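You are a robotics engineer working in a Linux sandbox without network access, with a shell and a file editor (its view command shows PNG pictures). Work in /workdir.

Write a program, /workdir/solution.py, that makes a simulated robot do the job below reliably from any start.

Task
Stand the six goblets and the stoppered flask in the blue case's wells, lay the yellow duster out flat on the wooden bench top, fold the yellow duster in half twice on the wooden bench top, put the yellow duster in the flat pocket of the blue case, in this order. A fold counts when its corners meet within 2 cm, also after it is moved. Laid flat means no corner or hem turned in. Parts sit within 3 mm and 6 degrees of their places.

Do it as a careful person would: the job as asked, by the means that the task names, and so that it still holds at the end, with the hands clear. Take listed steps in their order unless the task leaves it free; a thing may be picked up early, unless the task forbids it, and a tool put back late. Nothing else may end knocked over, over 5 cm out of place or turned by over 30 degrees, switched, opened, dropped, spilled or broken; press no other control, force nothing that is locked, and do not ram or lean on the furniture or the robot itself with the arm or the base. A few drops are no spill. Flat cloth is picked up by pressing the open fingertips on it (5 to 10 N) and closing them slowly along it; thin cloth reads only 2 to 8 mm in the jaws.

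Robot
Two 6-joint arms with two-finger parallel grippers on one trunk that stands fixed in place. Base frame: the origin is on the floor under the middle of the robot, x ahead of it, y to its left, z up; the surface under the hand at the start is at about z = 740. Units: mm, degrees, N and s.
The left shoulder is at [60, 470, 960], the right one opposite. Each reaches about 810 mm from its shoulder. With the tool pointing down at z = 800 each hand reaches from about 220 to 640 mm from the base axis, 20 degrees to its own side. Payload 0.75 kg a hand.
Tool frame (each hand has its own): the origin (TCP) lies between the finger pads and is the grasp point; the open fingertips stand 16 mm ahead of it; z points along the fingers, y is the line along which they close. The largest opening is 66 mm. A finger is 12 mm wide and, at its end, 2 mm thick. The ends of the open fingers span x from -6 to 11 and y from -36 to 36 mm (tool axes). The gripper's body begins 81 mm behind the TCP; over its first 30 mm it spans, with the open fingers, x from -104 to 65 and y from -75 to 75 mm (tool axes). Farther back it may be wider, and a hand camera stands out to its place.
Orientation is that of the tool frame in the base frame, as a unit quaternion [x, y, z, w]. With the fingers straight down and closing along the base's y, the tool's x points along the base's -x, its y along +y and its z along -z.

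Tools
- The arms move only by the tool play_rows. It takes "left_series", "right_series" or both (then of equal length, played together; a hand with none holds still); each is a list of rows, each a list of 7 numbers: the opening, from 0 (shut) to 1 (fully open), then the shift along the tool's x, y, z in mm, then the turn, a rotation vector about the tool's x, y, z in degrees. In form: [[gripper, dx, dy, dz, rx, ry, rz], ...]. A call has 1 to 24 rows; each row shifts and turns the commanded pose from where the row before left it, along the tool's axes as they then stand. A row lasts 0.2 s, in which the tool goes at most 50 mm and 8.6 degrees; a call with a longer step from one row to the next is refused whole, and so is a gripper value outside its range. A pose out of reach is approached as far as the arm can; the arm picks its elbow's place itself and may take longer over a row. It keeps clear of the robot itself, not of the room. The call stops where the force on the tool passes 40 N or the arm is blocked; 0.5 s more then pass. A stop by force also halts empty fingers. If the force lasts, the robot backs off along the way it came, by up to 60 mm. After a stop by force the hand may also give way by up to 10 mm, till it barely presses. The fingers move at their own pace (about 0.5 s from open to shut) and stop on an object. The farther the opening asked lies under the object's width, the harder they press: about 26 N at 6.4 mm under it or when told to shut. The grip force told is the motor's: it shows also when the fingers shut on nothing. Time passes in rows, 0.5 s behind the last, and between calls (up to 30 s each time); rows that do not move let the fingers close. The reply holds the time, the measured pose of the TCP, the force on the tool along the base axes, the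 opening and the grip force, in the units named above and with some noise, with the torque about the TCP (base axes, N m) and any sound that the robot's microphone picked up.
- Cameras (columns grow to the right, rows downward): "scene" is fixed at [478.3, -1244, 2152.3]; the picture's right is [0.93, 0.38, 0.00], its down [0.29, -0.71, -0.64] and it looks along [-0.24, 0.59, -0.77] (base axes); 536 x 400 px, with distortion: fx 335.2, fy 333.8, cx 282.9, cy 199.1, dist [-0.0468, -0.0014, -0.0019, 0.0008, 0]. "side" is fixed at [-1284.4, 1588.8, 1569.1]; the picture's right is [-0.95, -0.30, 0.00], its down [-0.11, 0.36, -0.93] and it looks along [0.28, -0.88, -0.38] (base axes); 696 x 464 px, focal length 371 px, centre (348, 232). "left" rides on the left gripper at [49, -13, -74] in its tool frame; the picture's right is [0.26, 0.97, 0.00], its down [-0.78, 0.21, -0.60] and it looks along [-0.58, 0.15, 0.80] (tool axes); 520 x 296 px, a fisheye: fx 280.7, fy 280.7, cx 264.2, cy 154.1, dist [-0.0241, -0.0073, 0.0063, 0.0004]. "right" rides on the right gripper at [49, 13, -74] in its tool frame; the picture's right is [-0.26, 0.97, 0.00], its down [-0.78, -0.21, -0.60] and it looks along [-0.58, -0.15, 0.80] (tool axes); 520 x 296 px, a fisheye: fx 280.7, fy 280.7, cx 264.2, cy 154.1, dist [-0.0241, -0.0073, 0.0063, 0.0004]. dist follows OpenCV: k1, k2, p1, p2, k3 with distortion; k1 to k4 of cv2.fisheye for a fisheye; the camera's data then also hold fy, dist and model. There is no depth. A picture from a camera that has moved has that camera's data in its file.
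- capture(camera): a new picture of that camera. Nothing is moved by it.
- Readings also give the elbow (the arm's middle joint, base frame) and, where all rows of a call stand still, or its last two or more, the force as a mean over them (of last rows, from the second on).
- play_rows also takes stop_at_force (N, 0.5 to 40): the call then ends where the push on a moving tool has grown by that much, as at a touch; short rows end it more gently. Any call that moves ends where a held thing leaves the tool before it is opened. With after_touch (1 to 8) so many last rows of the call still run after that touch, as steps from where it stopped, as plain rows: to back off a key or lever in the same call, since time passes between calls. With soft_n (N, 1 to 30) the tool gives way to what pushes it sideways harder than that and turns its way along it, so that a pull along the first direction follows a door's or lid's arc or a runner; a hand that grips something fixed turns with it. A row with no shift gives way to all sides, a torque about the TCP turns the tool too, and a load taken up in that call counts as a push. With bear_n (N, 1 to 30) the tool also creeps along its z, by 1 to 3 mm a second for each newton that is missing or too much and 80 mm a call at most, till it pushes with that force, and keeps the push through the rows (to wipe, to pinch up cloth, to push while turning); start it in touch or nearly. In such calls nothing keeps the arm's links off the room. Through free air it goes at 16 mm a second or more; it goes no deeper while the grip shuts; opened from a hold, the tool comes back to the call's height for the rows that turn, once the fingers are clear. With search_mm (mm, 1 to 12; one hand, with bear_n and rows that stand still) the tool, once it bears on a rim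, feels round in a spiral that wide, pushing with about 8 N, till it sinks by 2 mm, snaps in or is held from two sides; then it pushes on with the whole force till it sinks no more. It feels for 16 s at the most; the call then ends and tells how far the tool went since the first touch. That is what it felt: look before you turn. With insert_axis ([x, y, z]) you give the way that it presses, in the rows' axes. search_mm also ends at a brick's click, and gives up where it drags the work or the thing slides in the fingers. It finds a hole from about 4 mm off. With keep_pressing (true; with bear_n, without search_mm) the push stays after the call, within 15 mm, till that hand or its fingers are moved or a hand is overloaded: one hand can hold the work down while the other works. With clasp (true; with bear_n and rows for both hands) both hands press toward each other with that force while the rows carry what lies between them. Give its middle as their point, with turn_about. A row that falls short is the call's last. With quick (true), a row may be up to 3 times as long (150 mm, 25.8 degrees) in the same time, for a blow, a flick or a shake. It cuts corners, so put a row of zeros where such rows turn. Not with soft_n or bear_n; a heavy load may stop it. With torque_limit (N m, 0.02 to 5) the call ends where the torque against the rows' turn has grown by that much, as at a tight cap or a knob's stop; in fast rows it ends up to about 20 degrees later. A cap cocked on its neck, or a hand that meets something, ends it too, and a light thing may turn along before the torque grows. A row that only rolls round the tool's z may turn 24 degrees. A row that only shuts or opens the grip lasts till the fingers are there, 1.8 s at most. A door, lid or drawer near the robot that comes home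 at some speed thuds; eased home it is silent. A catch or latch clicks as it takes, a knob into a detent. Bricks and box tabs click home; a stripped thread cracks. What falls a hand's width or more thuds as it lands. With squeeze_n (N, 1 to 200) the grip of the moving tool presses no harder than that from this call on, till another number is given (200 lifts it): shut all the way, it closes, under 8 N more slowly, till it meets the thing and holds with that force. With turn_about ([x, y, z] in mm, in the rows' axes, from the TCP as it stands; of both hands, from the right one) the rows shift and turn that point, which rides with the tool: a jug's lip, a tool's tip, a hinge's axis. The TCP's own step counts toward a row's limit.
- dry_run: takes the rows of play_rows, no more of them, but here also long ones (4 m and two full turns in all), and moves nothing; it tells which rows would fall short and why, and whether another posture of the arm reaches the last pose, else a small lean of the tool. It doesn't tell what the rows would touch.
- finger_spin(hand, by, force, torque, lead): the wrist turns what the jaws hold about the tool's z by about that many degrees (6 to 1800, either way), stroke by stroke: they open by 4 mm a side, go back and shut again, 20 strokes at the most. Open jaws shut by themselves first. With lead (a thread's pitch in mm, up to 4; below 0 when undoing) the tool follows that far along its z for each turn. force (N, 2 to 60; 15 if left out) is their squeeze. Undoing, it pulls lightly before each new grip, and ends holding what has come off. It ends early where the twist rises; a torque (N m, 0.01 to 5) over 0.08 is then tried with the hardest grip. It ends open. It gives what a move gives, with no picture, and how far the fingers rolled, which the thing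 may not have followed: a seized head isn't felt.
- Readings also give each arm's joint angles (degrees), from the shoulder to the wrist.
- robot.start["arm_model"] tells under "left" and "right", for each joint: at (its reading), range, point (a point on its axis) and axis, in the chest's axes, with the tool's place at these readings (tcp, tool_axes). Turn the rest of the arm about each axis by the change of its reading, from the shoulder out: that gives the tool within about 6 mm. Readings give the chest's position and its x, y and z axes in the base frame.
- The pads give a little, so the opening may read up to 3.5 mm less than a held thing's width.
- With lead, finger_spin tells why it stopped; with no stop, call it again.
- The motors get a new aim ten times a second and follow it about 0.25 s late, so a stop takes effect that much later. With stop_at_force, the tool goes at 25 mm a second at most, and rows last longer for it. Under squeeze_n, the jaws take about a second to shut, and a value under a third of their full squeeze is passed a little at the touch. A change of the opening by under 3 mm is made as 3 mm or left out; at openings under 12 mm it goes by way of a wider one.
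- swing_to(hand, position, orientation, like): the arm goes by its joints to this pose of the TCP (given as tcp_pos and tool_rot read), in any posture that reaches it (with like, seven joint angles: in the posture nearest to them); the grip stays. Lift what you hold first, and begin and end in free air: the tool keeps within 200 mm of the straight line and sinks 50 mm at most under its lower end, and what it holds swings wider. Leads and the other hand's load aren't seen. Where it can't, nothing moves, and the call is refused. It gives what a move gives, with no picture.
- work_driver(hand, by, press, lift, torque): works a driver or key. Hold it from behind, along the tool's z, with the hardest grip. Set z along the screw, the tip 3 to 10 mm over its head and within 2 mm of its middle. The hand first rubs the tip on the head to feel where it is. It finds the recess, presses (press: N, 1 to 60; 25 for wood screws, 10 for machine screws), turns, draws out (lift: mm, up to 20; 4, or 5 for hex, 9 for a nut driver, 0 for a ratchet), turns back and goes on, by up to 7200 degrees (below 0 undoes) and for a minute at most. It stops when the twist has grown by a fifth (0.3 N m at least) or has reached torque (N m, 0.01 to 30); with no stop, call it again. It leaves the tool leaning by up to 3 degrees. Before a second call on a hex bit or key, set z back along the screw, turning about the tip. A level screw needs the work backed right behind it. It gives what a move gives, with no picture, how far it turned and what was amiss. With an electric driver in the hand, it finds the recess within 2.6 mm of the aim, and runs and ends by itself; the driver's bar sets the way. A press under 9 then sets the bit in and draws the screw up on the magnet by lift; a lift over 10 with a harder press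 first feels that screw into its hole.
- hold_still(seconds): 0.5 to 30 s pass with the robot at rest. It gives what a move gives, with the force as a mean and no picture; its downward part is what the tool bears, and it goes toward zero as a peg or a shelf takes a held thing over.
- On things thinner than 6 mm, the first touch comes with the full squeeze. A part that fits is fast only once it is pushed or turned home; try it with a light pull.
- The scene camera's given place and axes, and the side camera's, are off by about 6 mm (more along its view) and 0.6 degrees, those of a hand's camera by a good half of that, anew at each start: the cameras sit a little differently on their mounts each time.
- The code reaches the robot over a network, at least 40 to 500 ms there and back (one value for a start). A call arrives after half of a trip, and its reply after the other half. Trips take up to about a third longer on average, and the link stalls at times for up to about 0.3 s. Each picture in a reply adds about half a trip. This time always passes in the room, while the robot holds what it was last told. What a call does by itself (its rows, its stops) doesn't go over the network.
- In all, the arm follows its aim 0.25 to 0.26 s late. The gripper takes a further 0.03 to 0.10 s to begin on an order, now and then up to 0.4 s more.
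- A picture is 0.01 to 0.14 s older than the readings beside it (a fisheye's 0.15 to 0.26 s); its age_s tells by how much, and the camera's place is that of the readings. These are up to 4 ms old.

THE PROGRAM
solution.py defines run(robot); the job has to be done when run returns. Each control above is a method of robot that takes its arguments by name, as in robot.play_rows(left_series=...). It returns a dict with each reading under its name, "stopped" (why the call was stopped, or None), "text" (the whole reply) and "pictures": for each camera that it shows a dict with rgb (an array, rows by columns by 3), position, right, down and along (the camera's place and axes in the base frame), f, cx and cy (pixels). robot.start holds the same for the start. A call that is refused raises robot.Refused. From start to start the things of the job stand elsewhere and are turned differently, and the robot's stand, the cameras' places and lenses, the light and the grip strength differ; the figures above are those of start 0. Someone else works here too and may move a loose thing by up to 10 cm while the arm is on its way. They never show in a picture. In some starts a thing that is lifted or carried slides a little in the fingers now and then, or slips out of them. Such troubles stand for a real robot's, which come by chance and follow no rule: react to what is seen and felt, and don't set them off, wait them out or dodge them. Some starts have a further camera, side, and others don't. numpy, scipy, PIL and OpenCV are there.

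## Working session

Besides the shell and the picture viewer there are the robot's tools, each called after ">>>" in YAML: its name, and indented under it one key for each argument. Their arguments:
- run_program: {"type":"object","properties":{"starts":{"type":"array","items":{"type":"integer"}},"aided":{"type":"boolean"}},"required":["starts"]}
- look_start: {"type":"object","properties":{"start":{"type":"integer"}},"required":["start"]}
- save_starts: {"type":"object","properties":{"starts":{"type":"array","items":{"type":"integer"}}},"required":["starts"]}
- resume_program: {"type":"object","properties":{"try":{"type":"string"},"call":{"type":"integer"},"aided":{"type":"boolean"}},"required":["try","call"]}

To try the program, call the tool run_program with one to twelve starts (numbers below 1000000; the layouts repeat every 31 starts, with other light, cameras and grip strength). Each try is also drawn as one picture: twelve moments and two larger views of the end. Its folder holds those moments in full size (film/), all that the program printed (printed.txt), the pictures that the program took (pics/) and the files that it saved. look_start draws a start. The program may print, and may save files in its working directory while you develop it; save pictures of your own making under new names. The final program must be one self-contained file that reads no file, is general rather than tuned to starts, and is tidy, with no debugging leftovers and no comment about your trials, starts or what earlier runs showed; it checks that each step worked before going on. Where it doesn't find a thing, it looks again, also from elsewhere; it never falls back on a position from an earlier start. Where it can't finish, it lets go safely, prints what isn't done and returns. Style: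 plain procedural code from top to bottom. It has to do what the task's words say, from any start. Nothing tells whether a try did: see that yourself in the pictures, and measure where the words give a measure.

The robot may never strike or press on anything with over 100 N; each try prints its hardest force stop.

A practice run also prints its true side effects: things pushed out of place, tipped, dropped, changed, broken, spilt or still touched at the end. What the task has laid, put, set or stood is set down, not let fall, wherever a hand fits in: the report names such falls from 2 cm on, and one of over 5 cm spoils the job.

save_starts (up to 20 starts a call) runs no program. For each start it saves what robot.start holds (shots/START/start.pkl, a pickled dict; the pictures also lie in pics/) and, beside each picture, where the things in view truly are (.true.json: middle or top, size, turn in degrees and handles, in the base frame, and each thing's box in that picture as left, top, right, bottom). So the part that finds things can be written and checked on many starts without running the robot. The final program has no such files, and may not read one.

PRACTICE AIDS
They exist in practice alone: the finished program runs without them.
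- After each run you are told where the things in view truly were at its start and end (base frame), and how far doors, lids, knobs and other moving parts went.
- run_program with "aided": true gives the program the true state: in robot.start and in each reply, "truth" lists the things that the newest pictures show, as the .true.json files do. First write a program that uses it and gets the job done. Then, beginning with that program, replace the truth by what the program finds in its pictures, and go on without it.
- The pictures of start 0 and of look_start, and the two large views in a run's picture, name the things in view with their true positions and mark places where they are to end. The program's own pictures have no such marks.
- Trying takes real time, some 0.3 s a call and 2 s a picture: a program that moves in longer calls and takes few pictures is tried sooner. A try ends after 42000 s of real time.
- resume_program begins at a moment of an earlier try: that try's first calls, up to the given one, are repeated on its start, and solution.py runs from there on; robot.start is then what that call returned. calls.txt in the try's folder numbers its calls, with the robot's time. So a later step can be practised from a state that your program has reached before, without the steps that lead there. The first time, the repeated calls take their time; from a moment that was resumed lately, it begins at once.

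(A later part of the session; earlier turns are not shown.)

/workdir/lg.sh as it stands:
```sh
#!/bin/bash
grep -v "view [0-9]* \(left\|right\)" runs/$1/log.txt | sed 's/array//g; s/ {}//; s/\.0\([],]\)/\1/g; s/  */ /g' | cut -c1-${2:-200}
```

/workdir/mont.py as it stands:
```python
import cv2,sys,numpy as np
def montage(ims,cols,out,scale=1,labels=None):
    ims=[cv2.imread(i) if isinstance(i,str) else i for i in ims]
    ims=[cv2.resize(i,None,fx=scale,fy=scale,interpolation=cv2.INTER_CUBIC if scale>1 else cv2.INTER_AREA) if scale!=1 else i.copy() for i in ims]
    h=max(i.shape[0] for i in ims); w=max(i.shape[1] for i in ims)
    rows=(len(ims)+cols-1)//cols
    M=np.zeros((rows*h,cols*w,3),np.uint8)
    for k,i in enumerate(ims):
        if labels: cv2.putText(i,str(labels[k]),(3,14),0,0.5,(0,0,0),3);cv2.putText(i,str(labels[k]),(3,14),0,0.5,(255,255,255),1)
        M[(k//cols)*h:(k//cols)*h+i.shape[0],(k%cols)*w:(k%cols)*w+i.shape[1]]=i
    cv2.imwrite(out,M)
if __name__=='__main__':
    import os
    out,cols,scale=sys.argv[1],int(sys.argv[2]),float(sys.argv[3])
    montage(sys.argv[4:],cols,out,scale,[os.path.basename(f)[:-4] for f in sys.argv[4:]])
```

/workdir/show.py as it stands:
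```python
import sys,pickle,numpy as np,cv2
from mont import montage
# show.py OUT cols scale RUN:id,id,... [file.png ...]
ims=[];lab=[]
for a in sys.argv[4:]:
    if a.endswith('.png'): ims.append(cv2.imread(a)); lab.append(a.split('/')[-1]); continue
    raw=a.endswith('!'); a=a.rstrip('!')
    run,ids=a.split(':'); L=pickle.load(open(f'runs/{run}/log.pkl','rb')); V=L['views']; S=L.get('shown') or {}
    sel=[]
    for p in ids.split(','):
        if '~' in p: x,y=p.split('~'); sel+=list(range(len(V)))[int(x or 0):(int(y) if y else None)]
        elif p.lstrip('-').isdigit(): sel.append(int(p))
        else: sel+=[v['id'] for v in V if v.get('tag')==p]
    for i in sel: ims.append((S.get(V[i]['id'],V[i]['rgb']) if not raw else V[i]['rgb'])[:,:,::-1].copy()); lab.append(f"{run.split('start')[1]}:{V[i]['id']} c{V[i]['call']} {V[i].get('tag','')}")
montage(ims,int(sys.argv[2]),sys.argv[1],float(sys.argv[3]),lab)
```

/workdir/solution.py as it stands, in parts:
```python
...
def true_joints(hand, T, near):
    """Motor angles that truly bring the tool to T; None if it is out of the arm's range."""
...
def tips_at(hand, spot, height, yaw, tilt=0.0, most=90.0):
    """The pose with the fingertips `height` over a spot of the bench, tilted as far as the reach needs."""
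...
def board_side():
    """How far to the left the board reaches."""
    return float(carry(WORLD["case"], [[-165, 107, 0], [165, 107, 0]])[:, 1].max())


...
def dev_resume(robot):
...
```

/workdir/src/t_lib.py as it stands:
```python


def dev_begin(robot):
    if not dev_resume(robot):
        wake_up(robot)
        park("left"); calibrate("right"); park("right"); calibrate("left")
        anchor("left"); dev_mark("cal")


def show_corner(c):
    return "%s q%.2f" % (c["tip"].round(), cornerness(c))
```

>>> resume_program:
  try: "011_start5"
  call: 110
  aided: true

```text
start 5: the program ran to its end; ended at 253 s after 24 calls; force stops 0; side effects: duster is still touched; picture: runs/015_start5/film.png
truly, at the start (base frame, mm): small goblet middle [320.0, -175.0, 782.0], turned -90.0 degrees; small goblet middle [544.0, -304.0, 782.0], turned 91.0 degrees; small goblet middle [402.0, -183.0, 782.0], turned 148.0 degrees; small goblet middle [356.0, -273.0, 782.0], turned -117.0 degrees; small goblet middle [473.0, -201.0, 782.0], turned 78.0 degrees; small goblet middle [460.0, -260.0, 782.0], turned -90.0 degrees; engraved flask middle [555.0, -175.0, 805.0], turned -90.0 degrees; flask stopper middle [523.0, -251.0, 771.0], turned -90.0 degrees; yellow duster middle [470.0, 350.0, 756.0], its own corners [[368.0, 333.0, 741.0], [398.0, 370.0, 766.0], [571.0, 409.0, 741.0], [481.0, 261.0, 741.0]], 28% lying open; wooden bench top top [630.0, 110.0, 740.0], turned 90.0 degrees; flat pocket of the blue case top [385.0, -17.0, 756.0], turned 90.0 degrees; goblet set board middle [445.0, -110.0, 753.0], turned -90.0 degrees; blue presentation case middle [445.0, -17.0, 767.0], turned -90.0 degrees
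truly, at the end (base frame, mm): small goblet middle [320.0, -175.0, 782.0], turned -90.0 degrees; small goblet middle [544.0, -304.0, 782.0], turned 91.0 degrees; small goblet middle [402.0, -183.0, 782.0], turned 148.0 degrees; small goblet middle [356.0, -273.0, 782.0], turned -117.0 degrees; small goblet middle [473.0, -201.0, 782.0], turned 78.0 degrees; small goblet middle [460.0, -260.0, 782.0], turned -90.0 degrees; engraved flask middle [555.0, -175.0, 805.0], turned -90.0 degrees; flask stopper middle [523.0, -251.0, 771.0], turned -90.0 degrees; yellow duster middle [354.0, 256.0, 965.0], its own corners [[313.0, 119.0, 839.0], [340.0, 139.0, 1072.0], [331.0, 394.0, 1076.0], [350.0, 386.0, 848.0]], 14% lying open; wooden bench top top [630.0, 110.0, 740.0], turned 90.0 degrees; flat pocket of the blue case top [385.0, -17.0, 756.0], turned 90.0 degrees; blue presentation case middle [445.0, -17.0, 767.0], turned -90.0 degrees; goblet set board middle [445.0, -110.0, 753.0], turned -90.0 degrees
Traceback (most recent call last):
  File "solution.py", line 1279, in run
    main(Spy(robot))
    ~~~~^^^^^^^^^^^^
  File "solution.py", line 1331, in main
    lay_flat(shape, a, b); park("right")
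    ~~~~~~~~^^^^^^^^^^^^^
  File "solution.py", line 1179, in lay_flat
    sweep([(568, 300)], span, yaws)
    ~~~~~^^^^^^^^^^^^^^^^^^^^^^^^^^
  File "solution.py", line 1148, in sweep
    raise GiveUp("the duster is out of reach")
<run_path>.GiveUp: the duster is out of reach
```

```bash
cd /workdir && ./lg.sh 015_start5; python3 show.py v/a.png 3 1 015_start5:2,3,-1
```

```text
[114 201s] map view 1 n 2 area 30995.0 open 0.4
[119 213s] pinch right [300. 133. 744.] yaw 84 tilt 22 down [ 2.5 2.9 -1.5 0.6 -0.1 0.1] [-4.1 -9.5 9.2]
[120 222s] shut [ 3.4 5.7 -1.5 1.3 -0.4 0. ] width 2.0
[126 231s] pinch left [324. 367. 744.] yaw -52 tilt 0 down [ 2.5 -1. -1.7 -0.2 -0.5 -0.3] [ 1.1 0.3 10.2]
[127 241s] shut [ 1.8 -2.8 -1.6 -0.2 -0.4 -0.1] width 6.9
[132 251s] stretch [1.5 6.7 0.5] span 241 [(2.1, ([ 2.8, -3.6, 0.7])), (2, ([ 1.9, 5.9, -3.6]))]
[134 253s] Traceback (most recent call last):
 File "solution.py", line 1279, in run
 main(Spy(robot))
 ~~~~^^^^^^^^^^^^
 File "solution.py", line 1331, in main
 lay_flat(shape, a, b); park("right")
 ~~~~~~~~^^^^^^^^^^^^^
 File "solution.py", line 1179, in lay_flat
 sweep([(568, 300)], span, yaws)
 ~~~~~^^^^^^^^^^^^^^^^^^^^^^^^^^
 File "solution.py", line 1148, in sweep
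 raise GiveUp("the duster is out of reach")
<run_path>.GiveUp: the duster is out of reach

[134 253s] real time 142Traceback (most recent call last):
  File "/workdir/show.py", line 14, in <module>
    for i in sel: ims.append((S.get(V[i]['id'],V[i]['rgb']) if not raw else V[i]['rgb'])[:,:,::-1].copy()); lab.append(f"{run.split('start')[1]}:{V[i]['id']} c{V[i]['call']} {V[i].get('tag','')}")
                                    ~^^^
IndexError: list index out of range
```

View /workdir/v/a.png

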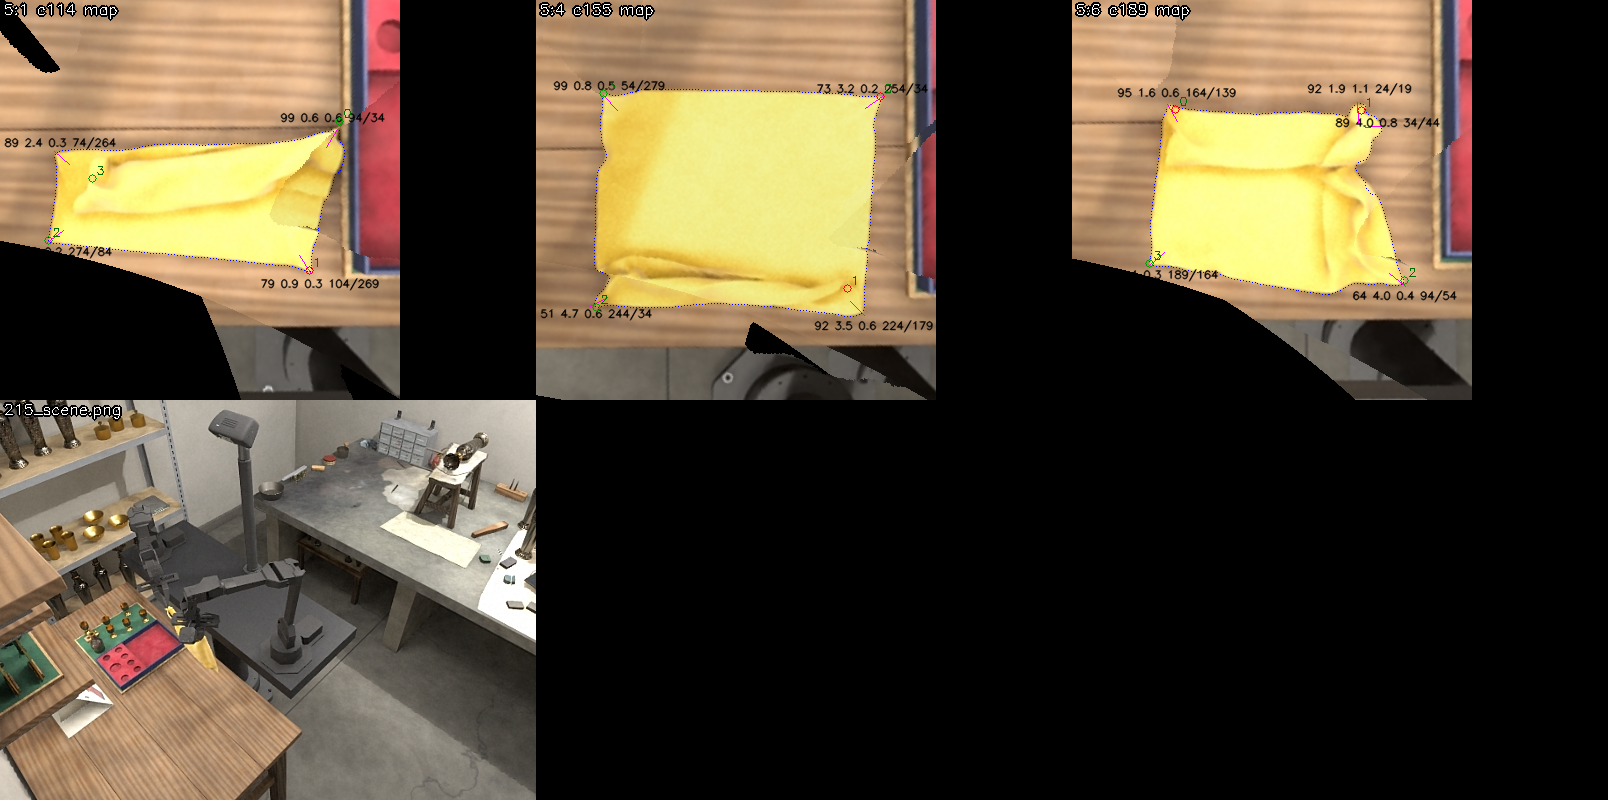

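```bash
cd /workdir && rm -f v/a.png && python3 -c "
from solution import *
class R: start={}
dev_resume(R)
print(board_side())
for h in (300,272,240,200):
  for yaw in (45,50,55,60,70):
    for x in range(600,400,-2):
        T=tips_at('right',(x,board_side()+55),h,yaw)
        if T is not None: print(h,yaw,x,round(np.degrees(np.arccos(-T[2,2]))),true_joints('right',T,np.array([0,0,0,0,90,0])).round()); break
"
```

```text
93.49821776652786
300 45 544 80 [ 55.  53.  39. -51.  12.  55.]
300 50 536 76 [ 53.  51.  39. -15.  13.  19.]
300 55 536 76 [ 52.  51.  39.  13.  13. -10.]
300 60 542 80 [ 49.  53.  40.  53.  13. -51.]
300 70 542 90 [  46.   57.   39.  102.   24. -100.]
272 45 542 76 [ 55.  54.  40. -43.  14.  48.]
272 50 540 74 [ 53.  53.  39. -14.  13.  18.]
272 55 540 74 [ 51.  53.  39.  14.  13. -11.]
272 60 546 78 [ 49.  55.  40.  53.  13. -52.]
272 70 546 90 [  45.   59.   40.  108.   25. -107.]
240 45 546 74 [ 54.  57.  39. -43.  13.  48.]
240 50 542 72 [ 53.  56.  40. -14.  12.  18.]
240 55 542 72 [ 51.  56.  40.  15.  13. -13.]
240 60 550 76 [ 49.  57.  39.  54.  13. -53.]
240 70 548 88 [  45.   61.   40.  108.   26. -108.]
200 45 548 72 [ 54.  60.  40. -46.  12.  51.]
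200 50 540 68 [ 53.  58.  40. -13.  14.  16.]
200 55 540 68 [ 51.  58.  39.  12.  14. -10.]
200 60 546 72 [ 49.  59.  40.  49.  13. -48.]
200 70 544 80 [ 46.  62.  40.  92.  23. -94.]
```

```bash
cd /workdir && ls -la . src && cat build.sh lg.sh
```

```text
.:
total 1036
drwxr-xr-x  8 agent agent   4096 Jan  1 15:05 .
drwxr-xr-x 22 root  root    4096 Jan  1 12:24 ..
-rw-r--r--  1 agent agent   1588 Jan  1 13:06 ba.py
-rwxr-xr-x  1 agent agent    323 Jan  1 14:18 build.sh
-rw-r--r--  1 agent agent 449057 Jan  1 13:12 cal.pkl
-rw-r--r--  1 agent agent   1279 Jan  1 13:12 fit1.py
-rw-r--r--  1 agent agent   1763 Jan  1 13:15 fit2.py
-rw-r--r--  1 agent agent   1925 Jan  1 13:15 fit3.py
-rw-r--r--  1 agent agent    746 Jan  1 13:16 fric.py
-rw-r--r--  1 agent agent   1472 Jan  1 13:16 fric2.py
-rw-r--r--  1 agent agent   1588 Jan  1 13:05 geo.py
-rw-r--r--  1 agent agent   1247 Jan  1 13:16 kin.py
-rwxr-xr-x  1 agent agent    145 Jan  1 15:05 lg.sh
-rw-r--r--  1 agent agent    891 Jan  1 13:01 mont.py
-rw-r--r--  1 agent agent   1160 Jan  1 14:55 ortho.py
drwxr-xr-x  2 agent agent   4096 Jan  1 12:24 pics
-rw-r--r--  1 agent agent   1121 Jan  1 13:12 prep.py
drwxr-xr-x 23 agent agent   4096 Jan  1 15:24 runs
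drwxr-xr-x 42 agent agent   4096 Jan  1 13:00 shots
-rw-r--r--  1 agent agent    915 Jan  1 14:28 show.py
-rw-r--r--  1 agent agent 500726 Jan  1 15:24 solution.py
drwxr-xr-x  2 agent agent   4096 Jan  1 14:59 src
drwxr-xr-x  3 agent agent   4096 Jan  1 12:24 start0
-rw-r--r--  1 agent agent   5199 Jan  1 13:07 trk.py
drwxr-xr-x  2 agent agent   4096 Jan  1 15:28 v

src:
total 88
drwxr-xr-x 2 agent agent  4096 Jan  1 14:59 .
drwxr-xr-x 8 agent agent  4096 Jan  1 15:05 ..
-rw-r--r-- 1 agent agent 15140 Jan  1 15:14 a_core.py
-rw-r--r-- 1 agent agent 14835 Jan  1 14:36 b_see.py
-rw-r--r-- 1 agent agent  3052 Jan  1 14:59 c_room.py
-rw-r--r-- 1 agent agent  6403 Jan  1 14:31 d_cloth_see.py
-rw-r--r-- 1 agent agent 10655 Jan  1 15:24 e_cloth.py
-rw-r--r-- 1 agent agent   264 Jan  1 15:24 t_cloth1.py
-rw-r--r-- 1 agent agent   272 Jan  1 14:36 t_lib.py
-rw-r--r-- 1 agent agent   601 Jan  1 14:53 t_measure.py
-rw-r--r-- 1 agent agent  1716 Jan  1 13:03 x0.py
-rw-r--r-- 1 agent agent  5449 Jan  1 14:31 z_dev.py
#!/bin/bash
# build.sh TESTFILE [MARK.pkl] : development build
cd /workdir; cat src/[a-s]_*.py src/z_dev.py src/t_lib.py src/$1.py > solution.py
if [ -n "$2" ]; then echo "RESUME = '$(base64 -w0 $2)'" >> solution.py; python3 -c "import pickle;print('call',pickle.load(open('$2','rb'))[0])"; fi
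python3 -c "import solution"
#!/bin/bash
grep -v "view [0-9]* \(left\|right\)" runs/$1/log.txt | sed 's/array//g; s/ {}//; s/\.0\([],]\)/\1/g; s/  */ /g' | cut -c1-${2:-200}
```

```bash
cd /workdir && cat src/a_core.py
```

```text
import cv2
import numpy as np
from scipy.ndimage import gaussian_filter1d, maximum_filter1d
from scipy.optimize import least_squares
from scipy.spatial.transform import Rotation

# Lengths are in mm and angles in degrees. Heights count from the bench top = BENCH.
BENCH, BOARD, POCKET, INSERT, RIM = 740.0, 752.0, 756.0, 778.5, 782.0
SIDE = {"left": 1, "right": -1}
OTHER = {"left": "right", "right": "left"}
FULL = 66.0                      # largest opening
TIP = 16.0                       # fingertips ahead of the TCP
UP = np.array([0.0, 0.0, 1.0])

ARM = {"left": {}, "right": {}}  # what is known of each arm
WORLD = {}                       # the robot, the case's pose, the things found


class GiveUp(Exception):
    """The job cannot go on."""


# ---------------------------------------------------------------- poses

def turn(axis, angle):
    """Rotation about the x (0), y (1) or z (2) axis."""
    c, s = np.cos(np.radians(angle)), np.sin(np.radians(angle))
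    i, j = (axis + 1) % 3, (axis + 2) % 3
    R = np.eye(3)
    R[i, i], R[j, j], R[i, j], R[j, i] = c, c, -s, s
    return R


def spin(vector):
    return cv2.Rodrigues(np.radians(np.asarray(vector, float)))[0]


def spin_of(R):
    return Rotation.from_matrix(R).as_rotvec(degrees=True)


def pose(position, R=None):
    T = np.eye(4)
    T[:3, 3] = position
    if R is not None:
        T[:3, :3] = R
    return T


def inverse(T):
    return pose(-T[:3, :3].T @ T[:3, 3], T[:3, :3].T)


def carry(T, points):
    return np.asarray(points, float) @ T[:3, :3].T + T[:3, 3]


def shifted(T, shift):
    return pose(T[:3, 3] + shift, T[:3, :3])


def nudged(T, x):
    """T shifted by x[:3] and turned about its own origin by x[3:], in world axes."""
    return pose(T[:3, 3] + x[:3], spin(x[3:6]) @ T[:3, :3])


def gap(A, B):
    """The nudge that takes B to A."""
    return np.r_[A[:3, 3] - B[:3, 3], spin_of(A[:3, :3] @ B[:3, :3].T)]


def unit(v):
    v = np.asarray(v, float)
    return v / (np.linalg.norm(v, axis=-1, keepdims=True) + 1e-12)


def length(v):
    return float(np.linalg.norm(v))


def heading(v):
    return float(np.degrees(np.arctan2(v[1], v[0])))


def toward(angle):
    return turn(2, angle)[:, 0]


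def wrapped(angle):
    return (angle + 180.0) % 360.0 - 180.0


def aimed(yaw, tilt=0.0):
    """Fingers down, tilted forward by tilt; the camera looks toward yaw."""
    return turn(2, yaw) @ turn(1, 180.0 - tilt)


# ---------------------------------------------------------------- arm model

LINKS = np.array([[0, 0, 0], [60, 0, 299.85], [0, 0, 300], [0, 0, 0], [0, 0, 0], [0, 0, 199.8]])
JOINT_AXES = (2, 1, 1, 2, 1, 2)
JOINT_LOW = np.array([-170, -95, 32, -165, -98, -168])
JOINT_HIGH = np.array([170, 66, 172, 165, 121, 168])
# Unknown errors of an arm: base (6), joint zeros (6), sag (4), camera mount (6), and their spread.
ERROR_SPREAD = np.array([7, 7, 4, .5, .5, .5, 1.2, 1, 1, 2.5, 2.5, 2.5, .06, .15, .5, .5,
                         2, 2, 2, .35, .35, .35])


def shoulder(hand):
    return np.array([60.0, 470.0 * SIDE[hand], 960.0])


def bearing(hand, point):
    return heading(np.asarray(point)[:2] - shoulder(hand)[:2])


def chain(hand, q):
    """Tool pose, joint places and joint axes at joint angles q."""
    p, R, places, axes = shoulder(hand), np.eye(3), [], []
    for k, link, angle in zip(JOINT_AXES, LINKS, q):
        sign = -SIDE[hand] if k == 2 else 1
        places.append(p)
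        axes.append(sign * R[:, k])
        R = R @ turn(k, sign * angle)
        p = p + R @ link
    return pose(p, R), np.array(places), np.array(axes)


def joints_for(hand, T, near):
    """Joint angles for pose T, elbow up and nearest to `near`; None beyond the arm's length."""
    s = -SIDE[hand]
    w = T[:3, 3] - LINKS[5, 2] * T[:3, 2] - shoulder(hand)
    upper, fore, d = length(LINKS[1]), LINKS[2, 2], length(w)
    if not 60 < d < upper + fore:
        return None
    crank = np.degrees(np.arctan2(LINKS[1, 0], LINKS[1, 2]))
    bend = np.degrees(np.arccos((d * d - upper ** 2 - fore ** 2) / (2 * upper * fore)))
    rise = np.degrees(np.arccos((d * d + upper ** 2 - fore ** 2) / (2 * upper * d)))
    q1 = np.degrees(np.arctan2(np.hypot(w[0], w[1]), w[2])) - rise - crank
    q2 = bend + crank
    M = (turn(2, heading(w)) @ turn(1, q1 + q2)).T @ T[:3, :3]
    pitch = np.degrees(np.arccos(np.clip(M[2, 2], -1, 1)))
    a, c = heading(M[:2, 2]), heading([-M[2, 0], M[2, 1]])
    both = [np.array([s * heading(w), q1, q2, s * wrapped(a + f), p, s * wrapped(c + f)])
            for f, p in ((0, pitch), (180, -pitch))]
    return min(both, key=lambda q: abs(q[3] - near[3]) + abs(q[4] - near[4]))


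def gravity_load(hand, q):
    """Rough torque of the arm's own weight on each joint, N m."""
    T, places, axes = chain(hand, q)
    masses = (((places[1] + places[2]) / 2, 0.8, 2), ((places[2] + places[4]) / 2, 0.9, 4),
              (places[4] + 70 * T[:3, 2], 0.9, 6))
    load = np.zeros(6)
    for centre, kg, n in masses:
        arm = centre - places[:n]
        load[:n] += 0.00981 * kg * (axes[:n, 1] * arm[:, 0] - axes[:n, 0] * arm[:, 1])
    return load


def joint_errors(hand, q, errors):
    return errors[6:12] + np.r_[0, errors[12:16], 0] * gravity_load(hand, q)


def base_error(hand, errors):
    R = spin(errors[3:6])
    return pose(shoulder(hand) + errors[:3] - R @ shoulder(hand), R)


def true_tool(hand, q):
    errors = ARM[hand]["errors"]
    return base_error(hand, errors) @ chain(hand, q + joint_errors(hand, q, errors))[0]


def true_joints(hand, T, near):
    """Motor angles that truly bring the tool to T; None if it is out of the arm's range."""
    errors = ARM[hand]["errors"]
    real = joints_for(hand, inverse(base_error(hand, errors)) @ T, near)
    if real is None:
        return None
    q = real - joint_errors(hand, real - errors[6:12], errors)
    return q if np.all((q > JOINT_LOW) & (q < JOINT_HIGH)) else None


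def reachable(hand, T):
    """Whether the arm reaches T with its wrist bent the usual way."""
    q = true_joints(hand, T, np.array([0, 0, 0, 0, 90, 0]))
    return q is not None and q[4] > 12 and abs(q[3]) < 125


def raised(hand, T, height):
    """T lifted by `height`, and leaning away from the shoulder as far as the reach needs."""
    axis = toward(bearing(hand, T[:3, 3]) - 90)
    for lean in range(0, 90, 2):
        higher = nudged(T, np.r_[0, 0, height, lean * axis])
        if reachable(hand, higher):
            return higher
    return T


def mount(hand):
    """The camera's pose in the tool frame."""
    return nudged(ARM[hand]["mount"], ARM[hand]["errors"][16:])


def tool(hand):
    return true_tool(hand, ARM[hand]["q"])


def camera_model(hand, q):
    """The camera's pose at q, and how it changes with each of the arm's errors."""
    errors = ARM[hand]["errors"]
    B = base_error(hand, errors)
    T, places, axes = chain(hand, q + joint_errors(hand, q, errors))
    T, places, axes = B @ T, carry(B, places), axes @ B[:3, :3].T
    C = T @ mount(hand)
    J = np.zeros((6, 22))
    J[:3, :3] = np.eye(3)
    J[:, 3:6] = np.vstack([np.radians(np.cross(np.eye(3), C[:3, 3] - shoulder(hand))).T, np.eye(3)])
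    J[:, 6:12] = np.vstack([np.radians(np.cross(axes, C[:3, 3] - places)).T, axes.T])
    J[:, 12:16] = J[:, 7:11] * gravity_load(hand, q)[1:5]
    J[:3, 16:19] = J[3:, 19:] = T[:3, :3]
    return C, J


def fit_errors(hand):
    """Fit the arm's errors to all camera poses measured so far."""
    arm = ARM[hand]
    for _ in range(3 if len(arm["sightings"]) < 8 else 1):
        H, b = arm["prior"].copy(), arm["prior"] @ (arm["prior_mean"] - arm["errors"])
        for q, seen, weight in arm["sightings"]:
            C, J = camera_model(hand, q)
            miss = gap(seen, C)
            trust = 1.0 if len(arm["sightings"]) < 6 else 1 / (1 + miss @ weight @ miss / 30)
            H += trust * J.T @ weight @ J
            b += trust * J.T @ weight @ miss
        arm["doubt"] = np.linalg.inv(H)
        arm["errors"] = arm["errors"] + arm["doubt"] @ b


# ---------------------------------------------------------------- moving

def read_pose(reply, hand):
    return pose(reply[hand + "_tcp_pos"], Rotation.from_quat(reply[hand + "_tool_rot"]).as_matrix())


def take_readings(reply):
    for hand, arm in ARM.items():
        told = np.array(reply[hand + "_joint angles"])[[0, 1, 3, 4, 5, 6]]
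        q = joints_for(hand, read_pose(reply, hand), told)
        arm["q"] = q if q is not None and np.abs(q - told).max() < 1.0 else told
        arm["width"] = reply[hand + "_grip_width"]
        arm["force"] = np.array(reply.get(hand + "_mean force", reply[hand + "_contact_force"]))
    return reply


def wake_up(robot):
    WORLD.clear()
    WORLD["robot"] = robot
    take_readings(robot.start)
    for hand, arm in ARM.items():
        s = SIDE[hand]
        arm.update(errors=np.zeros(22), prior_mean=np.zeros(22), prior=np.diag(ERROR_SPREAD ** -2.0),
                   doubt=np.diag(ERROR_SPREAD ** 2), sightings=[], grip=FULL, anchored=False,
                   command=read_pose(robot.start, hand),
                   lag=np.array([[0.15, -0.02, -0.15, 0.15, 0.15, 0.15],
                                 [-0.15, -0.22, -1.0, -0.15, -0.15, -0.15]]))
        arm["mount"] = inverse(arm["command"]) @ told_camera(robot.start["pictures"][hand])


def lag_scale(hand, q):
    """The shoulder's friction grows with its load."""
    return np.array([1, max(gravity_load(hand, q)[1], 2.0), 1, 1, 1, 1])


def rows_between(A, B, grip):
    step = inverse(A) @ B
    rotation = spin_of(step[:3, :3])
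    n = int(max(1, np.ceil(length(step[:3, 3]) / 49), np.ceil(length(rotation) / 8.5)))
    part = spin(rotation / n)
    shifts = [np.linalg.matrix_power(part.T, k) @ step[:3, 3] / n for k in range(n)]
    return [[grip / FULL, *map(float, s), *map(float, rotation / n)] for s in shifts]


def still_rows(hand, n):
    return [[ARM[hand]["grip"] / FULL, 0, 0, 0, 0, 0, 0] for _ in range(n)]


def line(A, B, speed=30.0, n=None):
    """Poses from A (left out) to B, at most `speed` mm apart."""
    d = gap(B, A)
    n = n or int(max(1, np.ceil(length(d[:3]) / speed), np.ceil(length(d[3:]) / min(7.0, speed / 3))))
    return [nudged(A, d * k / n) for k in range(1, n + 1)]


def joint_path(hand, poses, q=None):
    """Motor angles along a path of true poses; None if the arm cannot follow it."""
    q, path = ARM[hand]["q"] if q is None else q, []
    for T in poses:
        new = true_joints(hand, T, q)
        if new is None or np.abs(new - q).max() > 60:
            return None
        q = new
        path.append(q)
    return path


def commands_for(hand, path):
    """Commanded poses that lead the joints along a path, each ahead by its friction."""
    arm = ARM[hand]
    at = arm["q"].copy()
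    aim = joints_for(hand, arm["command"], at)
    aim = at.copy() if aim is None else aim
    commands, travel = [], np.zeros(6)
    for q in path:
        step = q - at
        moves = np.abs(step) > 0.06
        lag = np.where(step > 0, arm["lag"][0], arm["lag"][1]) * lag_scale(hand, q)
        aim = np.where(moves, q + lag, aim)
        travel = np.where(moves, np.where(step * travel > 0, travel, 0) + step, travel)
        at = np.where(moves, q, at)
        commands.append(chain(hand, aim)[0])
    return commands, aim, travel


def play(series, **options):
    """Play rows for one or both hands. Returns the reason if they were cut short."""
    count = len(next(iter(series.values())))
    for first in range(0, count, 24):
        parts = {hand + "_series": rows[first:first + 24] for hand, rows in series.items()}
        reply = take_readings(WORLD["robot"].play_rows(**parts, **options))
        why = reply["stopped"] or ("out of reach" if "out of reach" in reply["text"] else None)
        if why or "bear_n" in options:
            for hand in series:
                ARM[hand].update(command=chain(hand, ARM[hand]["q"])[0], anchored=False)
        if why:
            dev_print("stopped:", why)  #DEV
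            return why
    return None


def follow(paths, rest=0, **options):
    """Lead one or both hands along paths of motor angles of equal length."""
    plans = {hand: commands_for(hand, path) for hand, path in paths.items()}
    series = {hand: [] for hand in paths}
    for k in range(len(next(iter(paths.values())))):
        steps = {hand: rows_between(ARM[hand]["command"], plans[hand][0][k], ARM[hand]["grip"])
                 for hand in paths}
        most = max(len(rows) for rows in steps.values())
        for hand, rows in steps.items():
            series[hand] += rows + still_rows(hand, most - len(rows))
            ARM[hand]["command"] = plans[hand][0][k]
    why = play({hand: rows + still_rows(hand, rest) for hand, rows in series.items()}, **options)
    for hand, (_, aim, travel) in plans.items():
        arm = ARM[hand]
        if arm["anchored"] and not options:
            seen = (aim - arm["q"]) / lag_scale(hand, arm["q"])
            for k, moved in enumerate((travel > 1.5, travel < -1.5)):
                arm["lag"][k] += 0.2 * moved * np.clip(seen - arm["lag"][k], -0.3, 0.3)
    return why


def trace(hand, poses, **options):
    path = joint_path(hand, poses)
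    if path is None:
        raise GiveUp("a move of the %s hand is out of its reach" % hand)
    return follow({hand: path}, **options)


def move(hand, T, speed=30.0, grip=None, **options):
    """Move the tool in a straight line to the true pose T."""
    if grip is not None:
        ARM[hand]["grip"] = float(grip)
    return trace(hand, line(tool(hand), T, speed), **options)


def anchor(hand):
    """In free air: make the commanded pose known again after a call that changed it."""
    arm = ARM[hand]
    if arm["anchored"]:
        return
    T = chain(hand, arm["q"] + arm["lag"].mean(0) * lag_scale(hand, arm["q"]))[0]
    q = arm["q"]
    try:
        take_readings(WORLD["robot"].swing_to(
            hand=hand, position=T[:3, 3].tolist(), orientation=Rotation.from_matrix(T[:3, :3]).as_quat().tolist(),
            like=[float(a) for a in (q[0], q[1], 0, q[2], q[3], q[4], q[5])]))
    except WORLD["robot"].Refused as refusal:
        dev_print("anchor refused", refusal)  #DEV
        return
    arm.update(command=T, anchored=True)


def joint_line(hand, goal, q=None):
    q = ARM[hand]["q"] if q is None else q
    n = int(max(1, np.ceil(np.max(np.abs(goal - q) / [4, 4, 5, 7, 7, 7]))))
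    return [q + (goal - q) * k / n for k in range(1, n + 1)]


def go(hand, T, grip=None, **options):
    """Move through free air to T: straight if the arm can, else by its joints."""
    anchor(hand)
    if grip is not None:
        ARM[hand]["grip"] = float(grip)
    goal = true_joints(hand, T, np.array([0, 0, 0, 0, 90, 0]))
    if goal is None:
        raise GiveUp("a pose of the %s hand is out of its reach" % hand)
    path = joint_path(hand, line(tool(hand), T, 38.0))
    if path is None or np.abs(path[-1] - goal).max() > 1:
        path = joint_line(hand, goal)
    return follow({hand: path}, **options)


def set_grip(hand, width, **options):
    ARM[hand]["grip"] = float(width)
    return play({hand: still_rows(hand, 2)}, **options)
```

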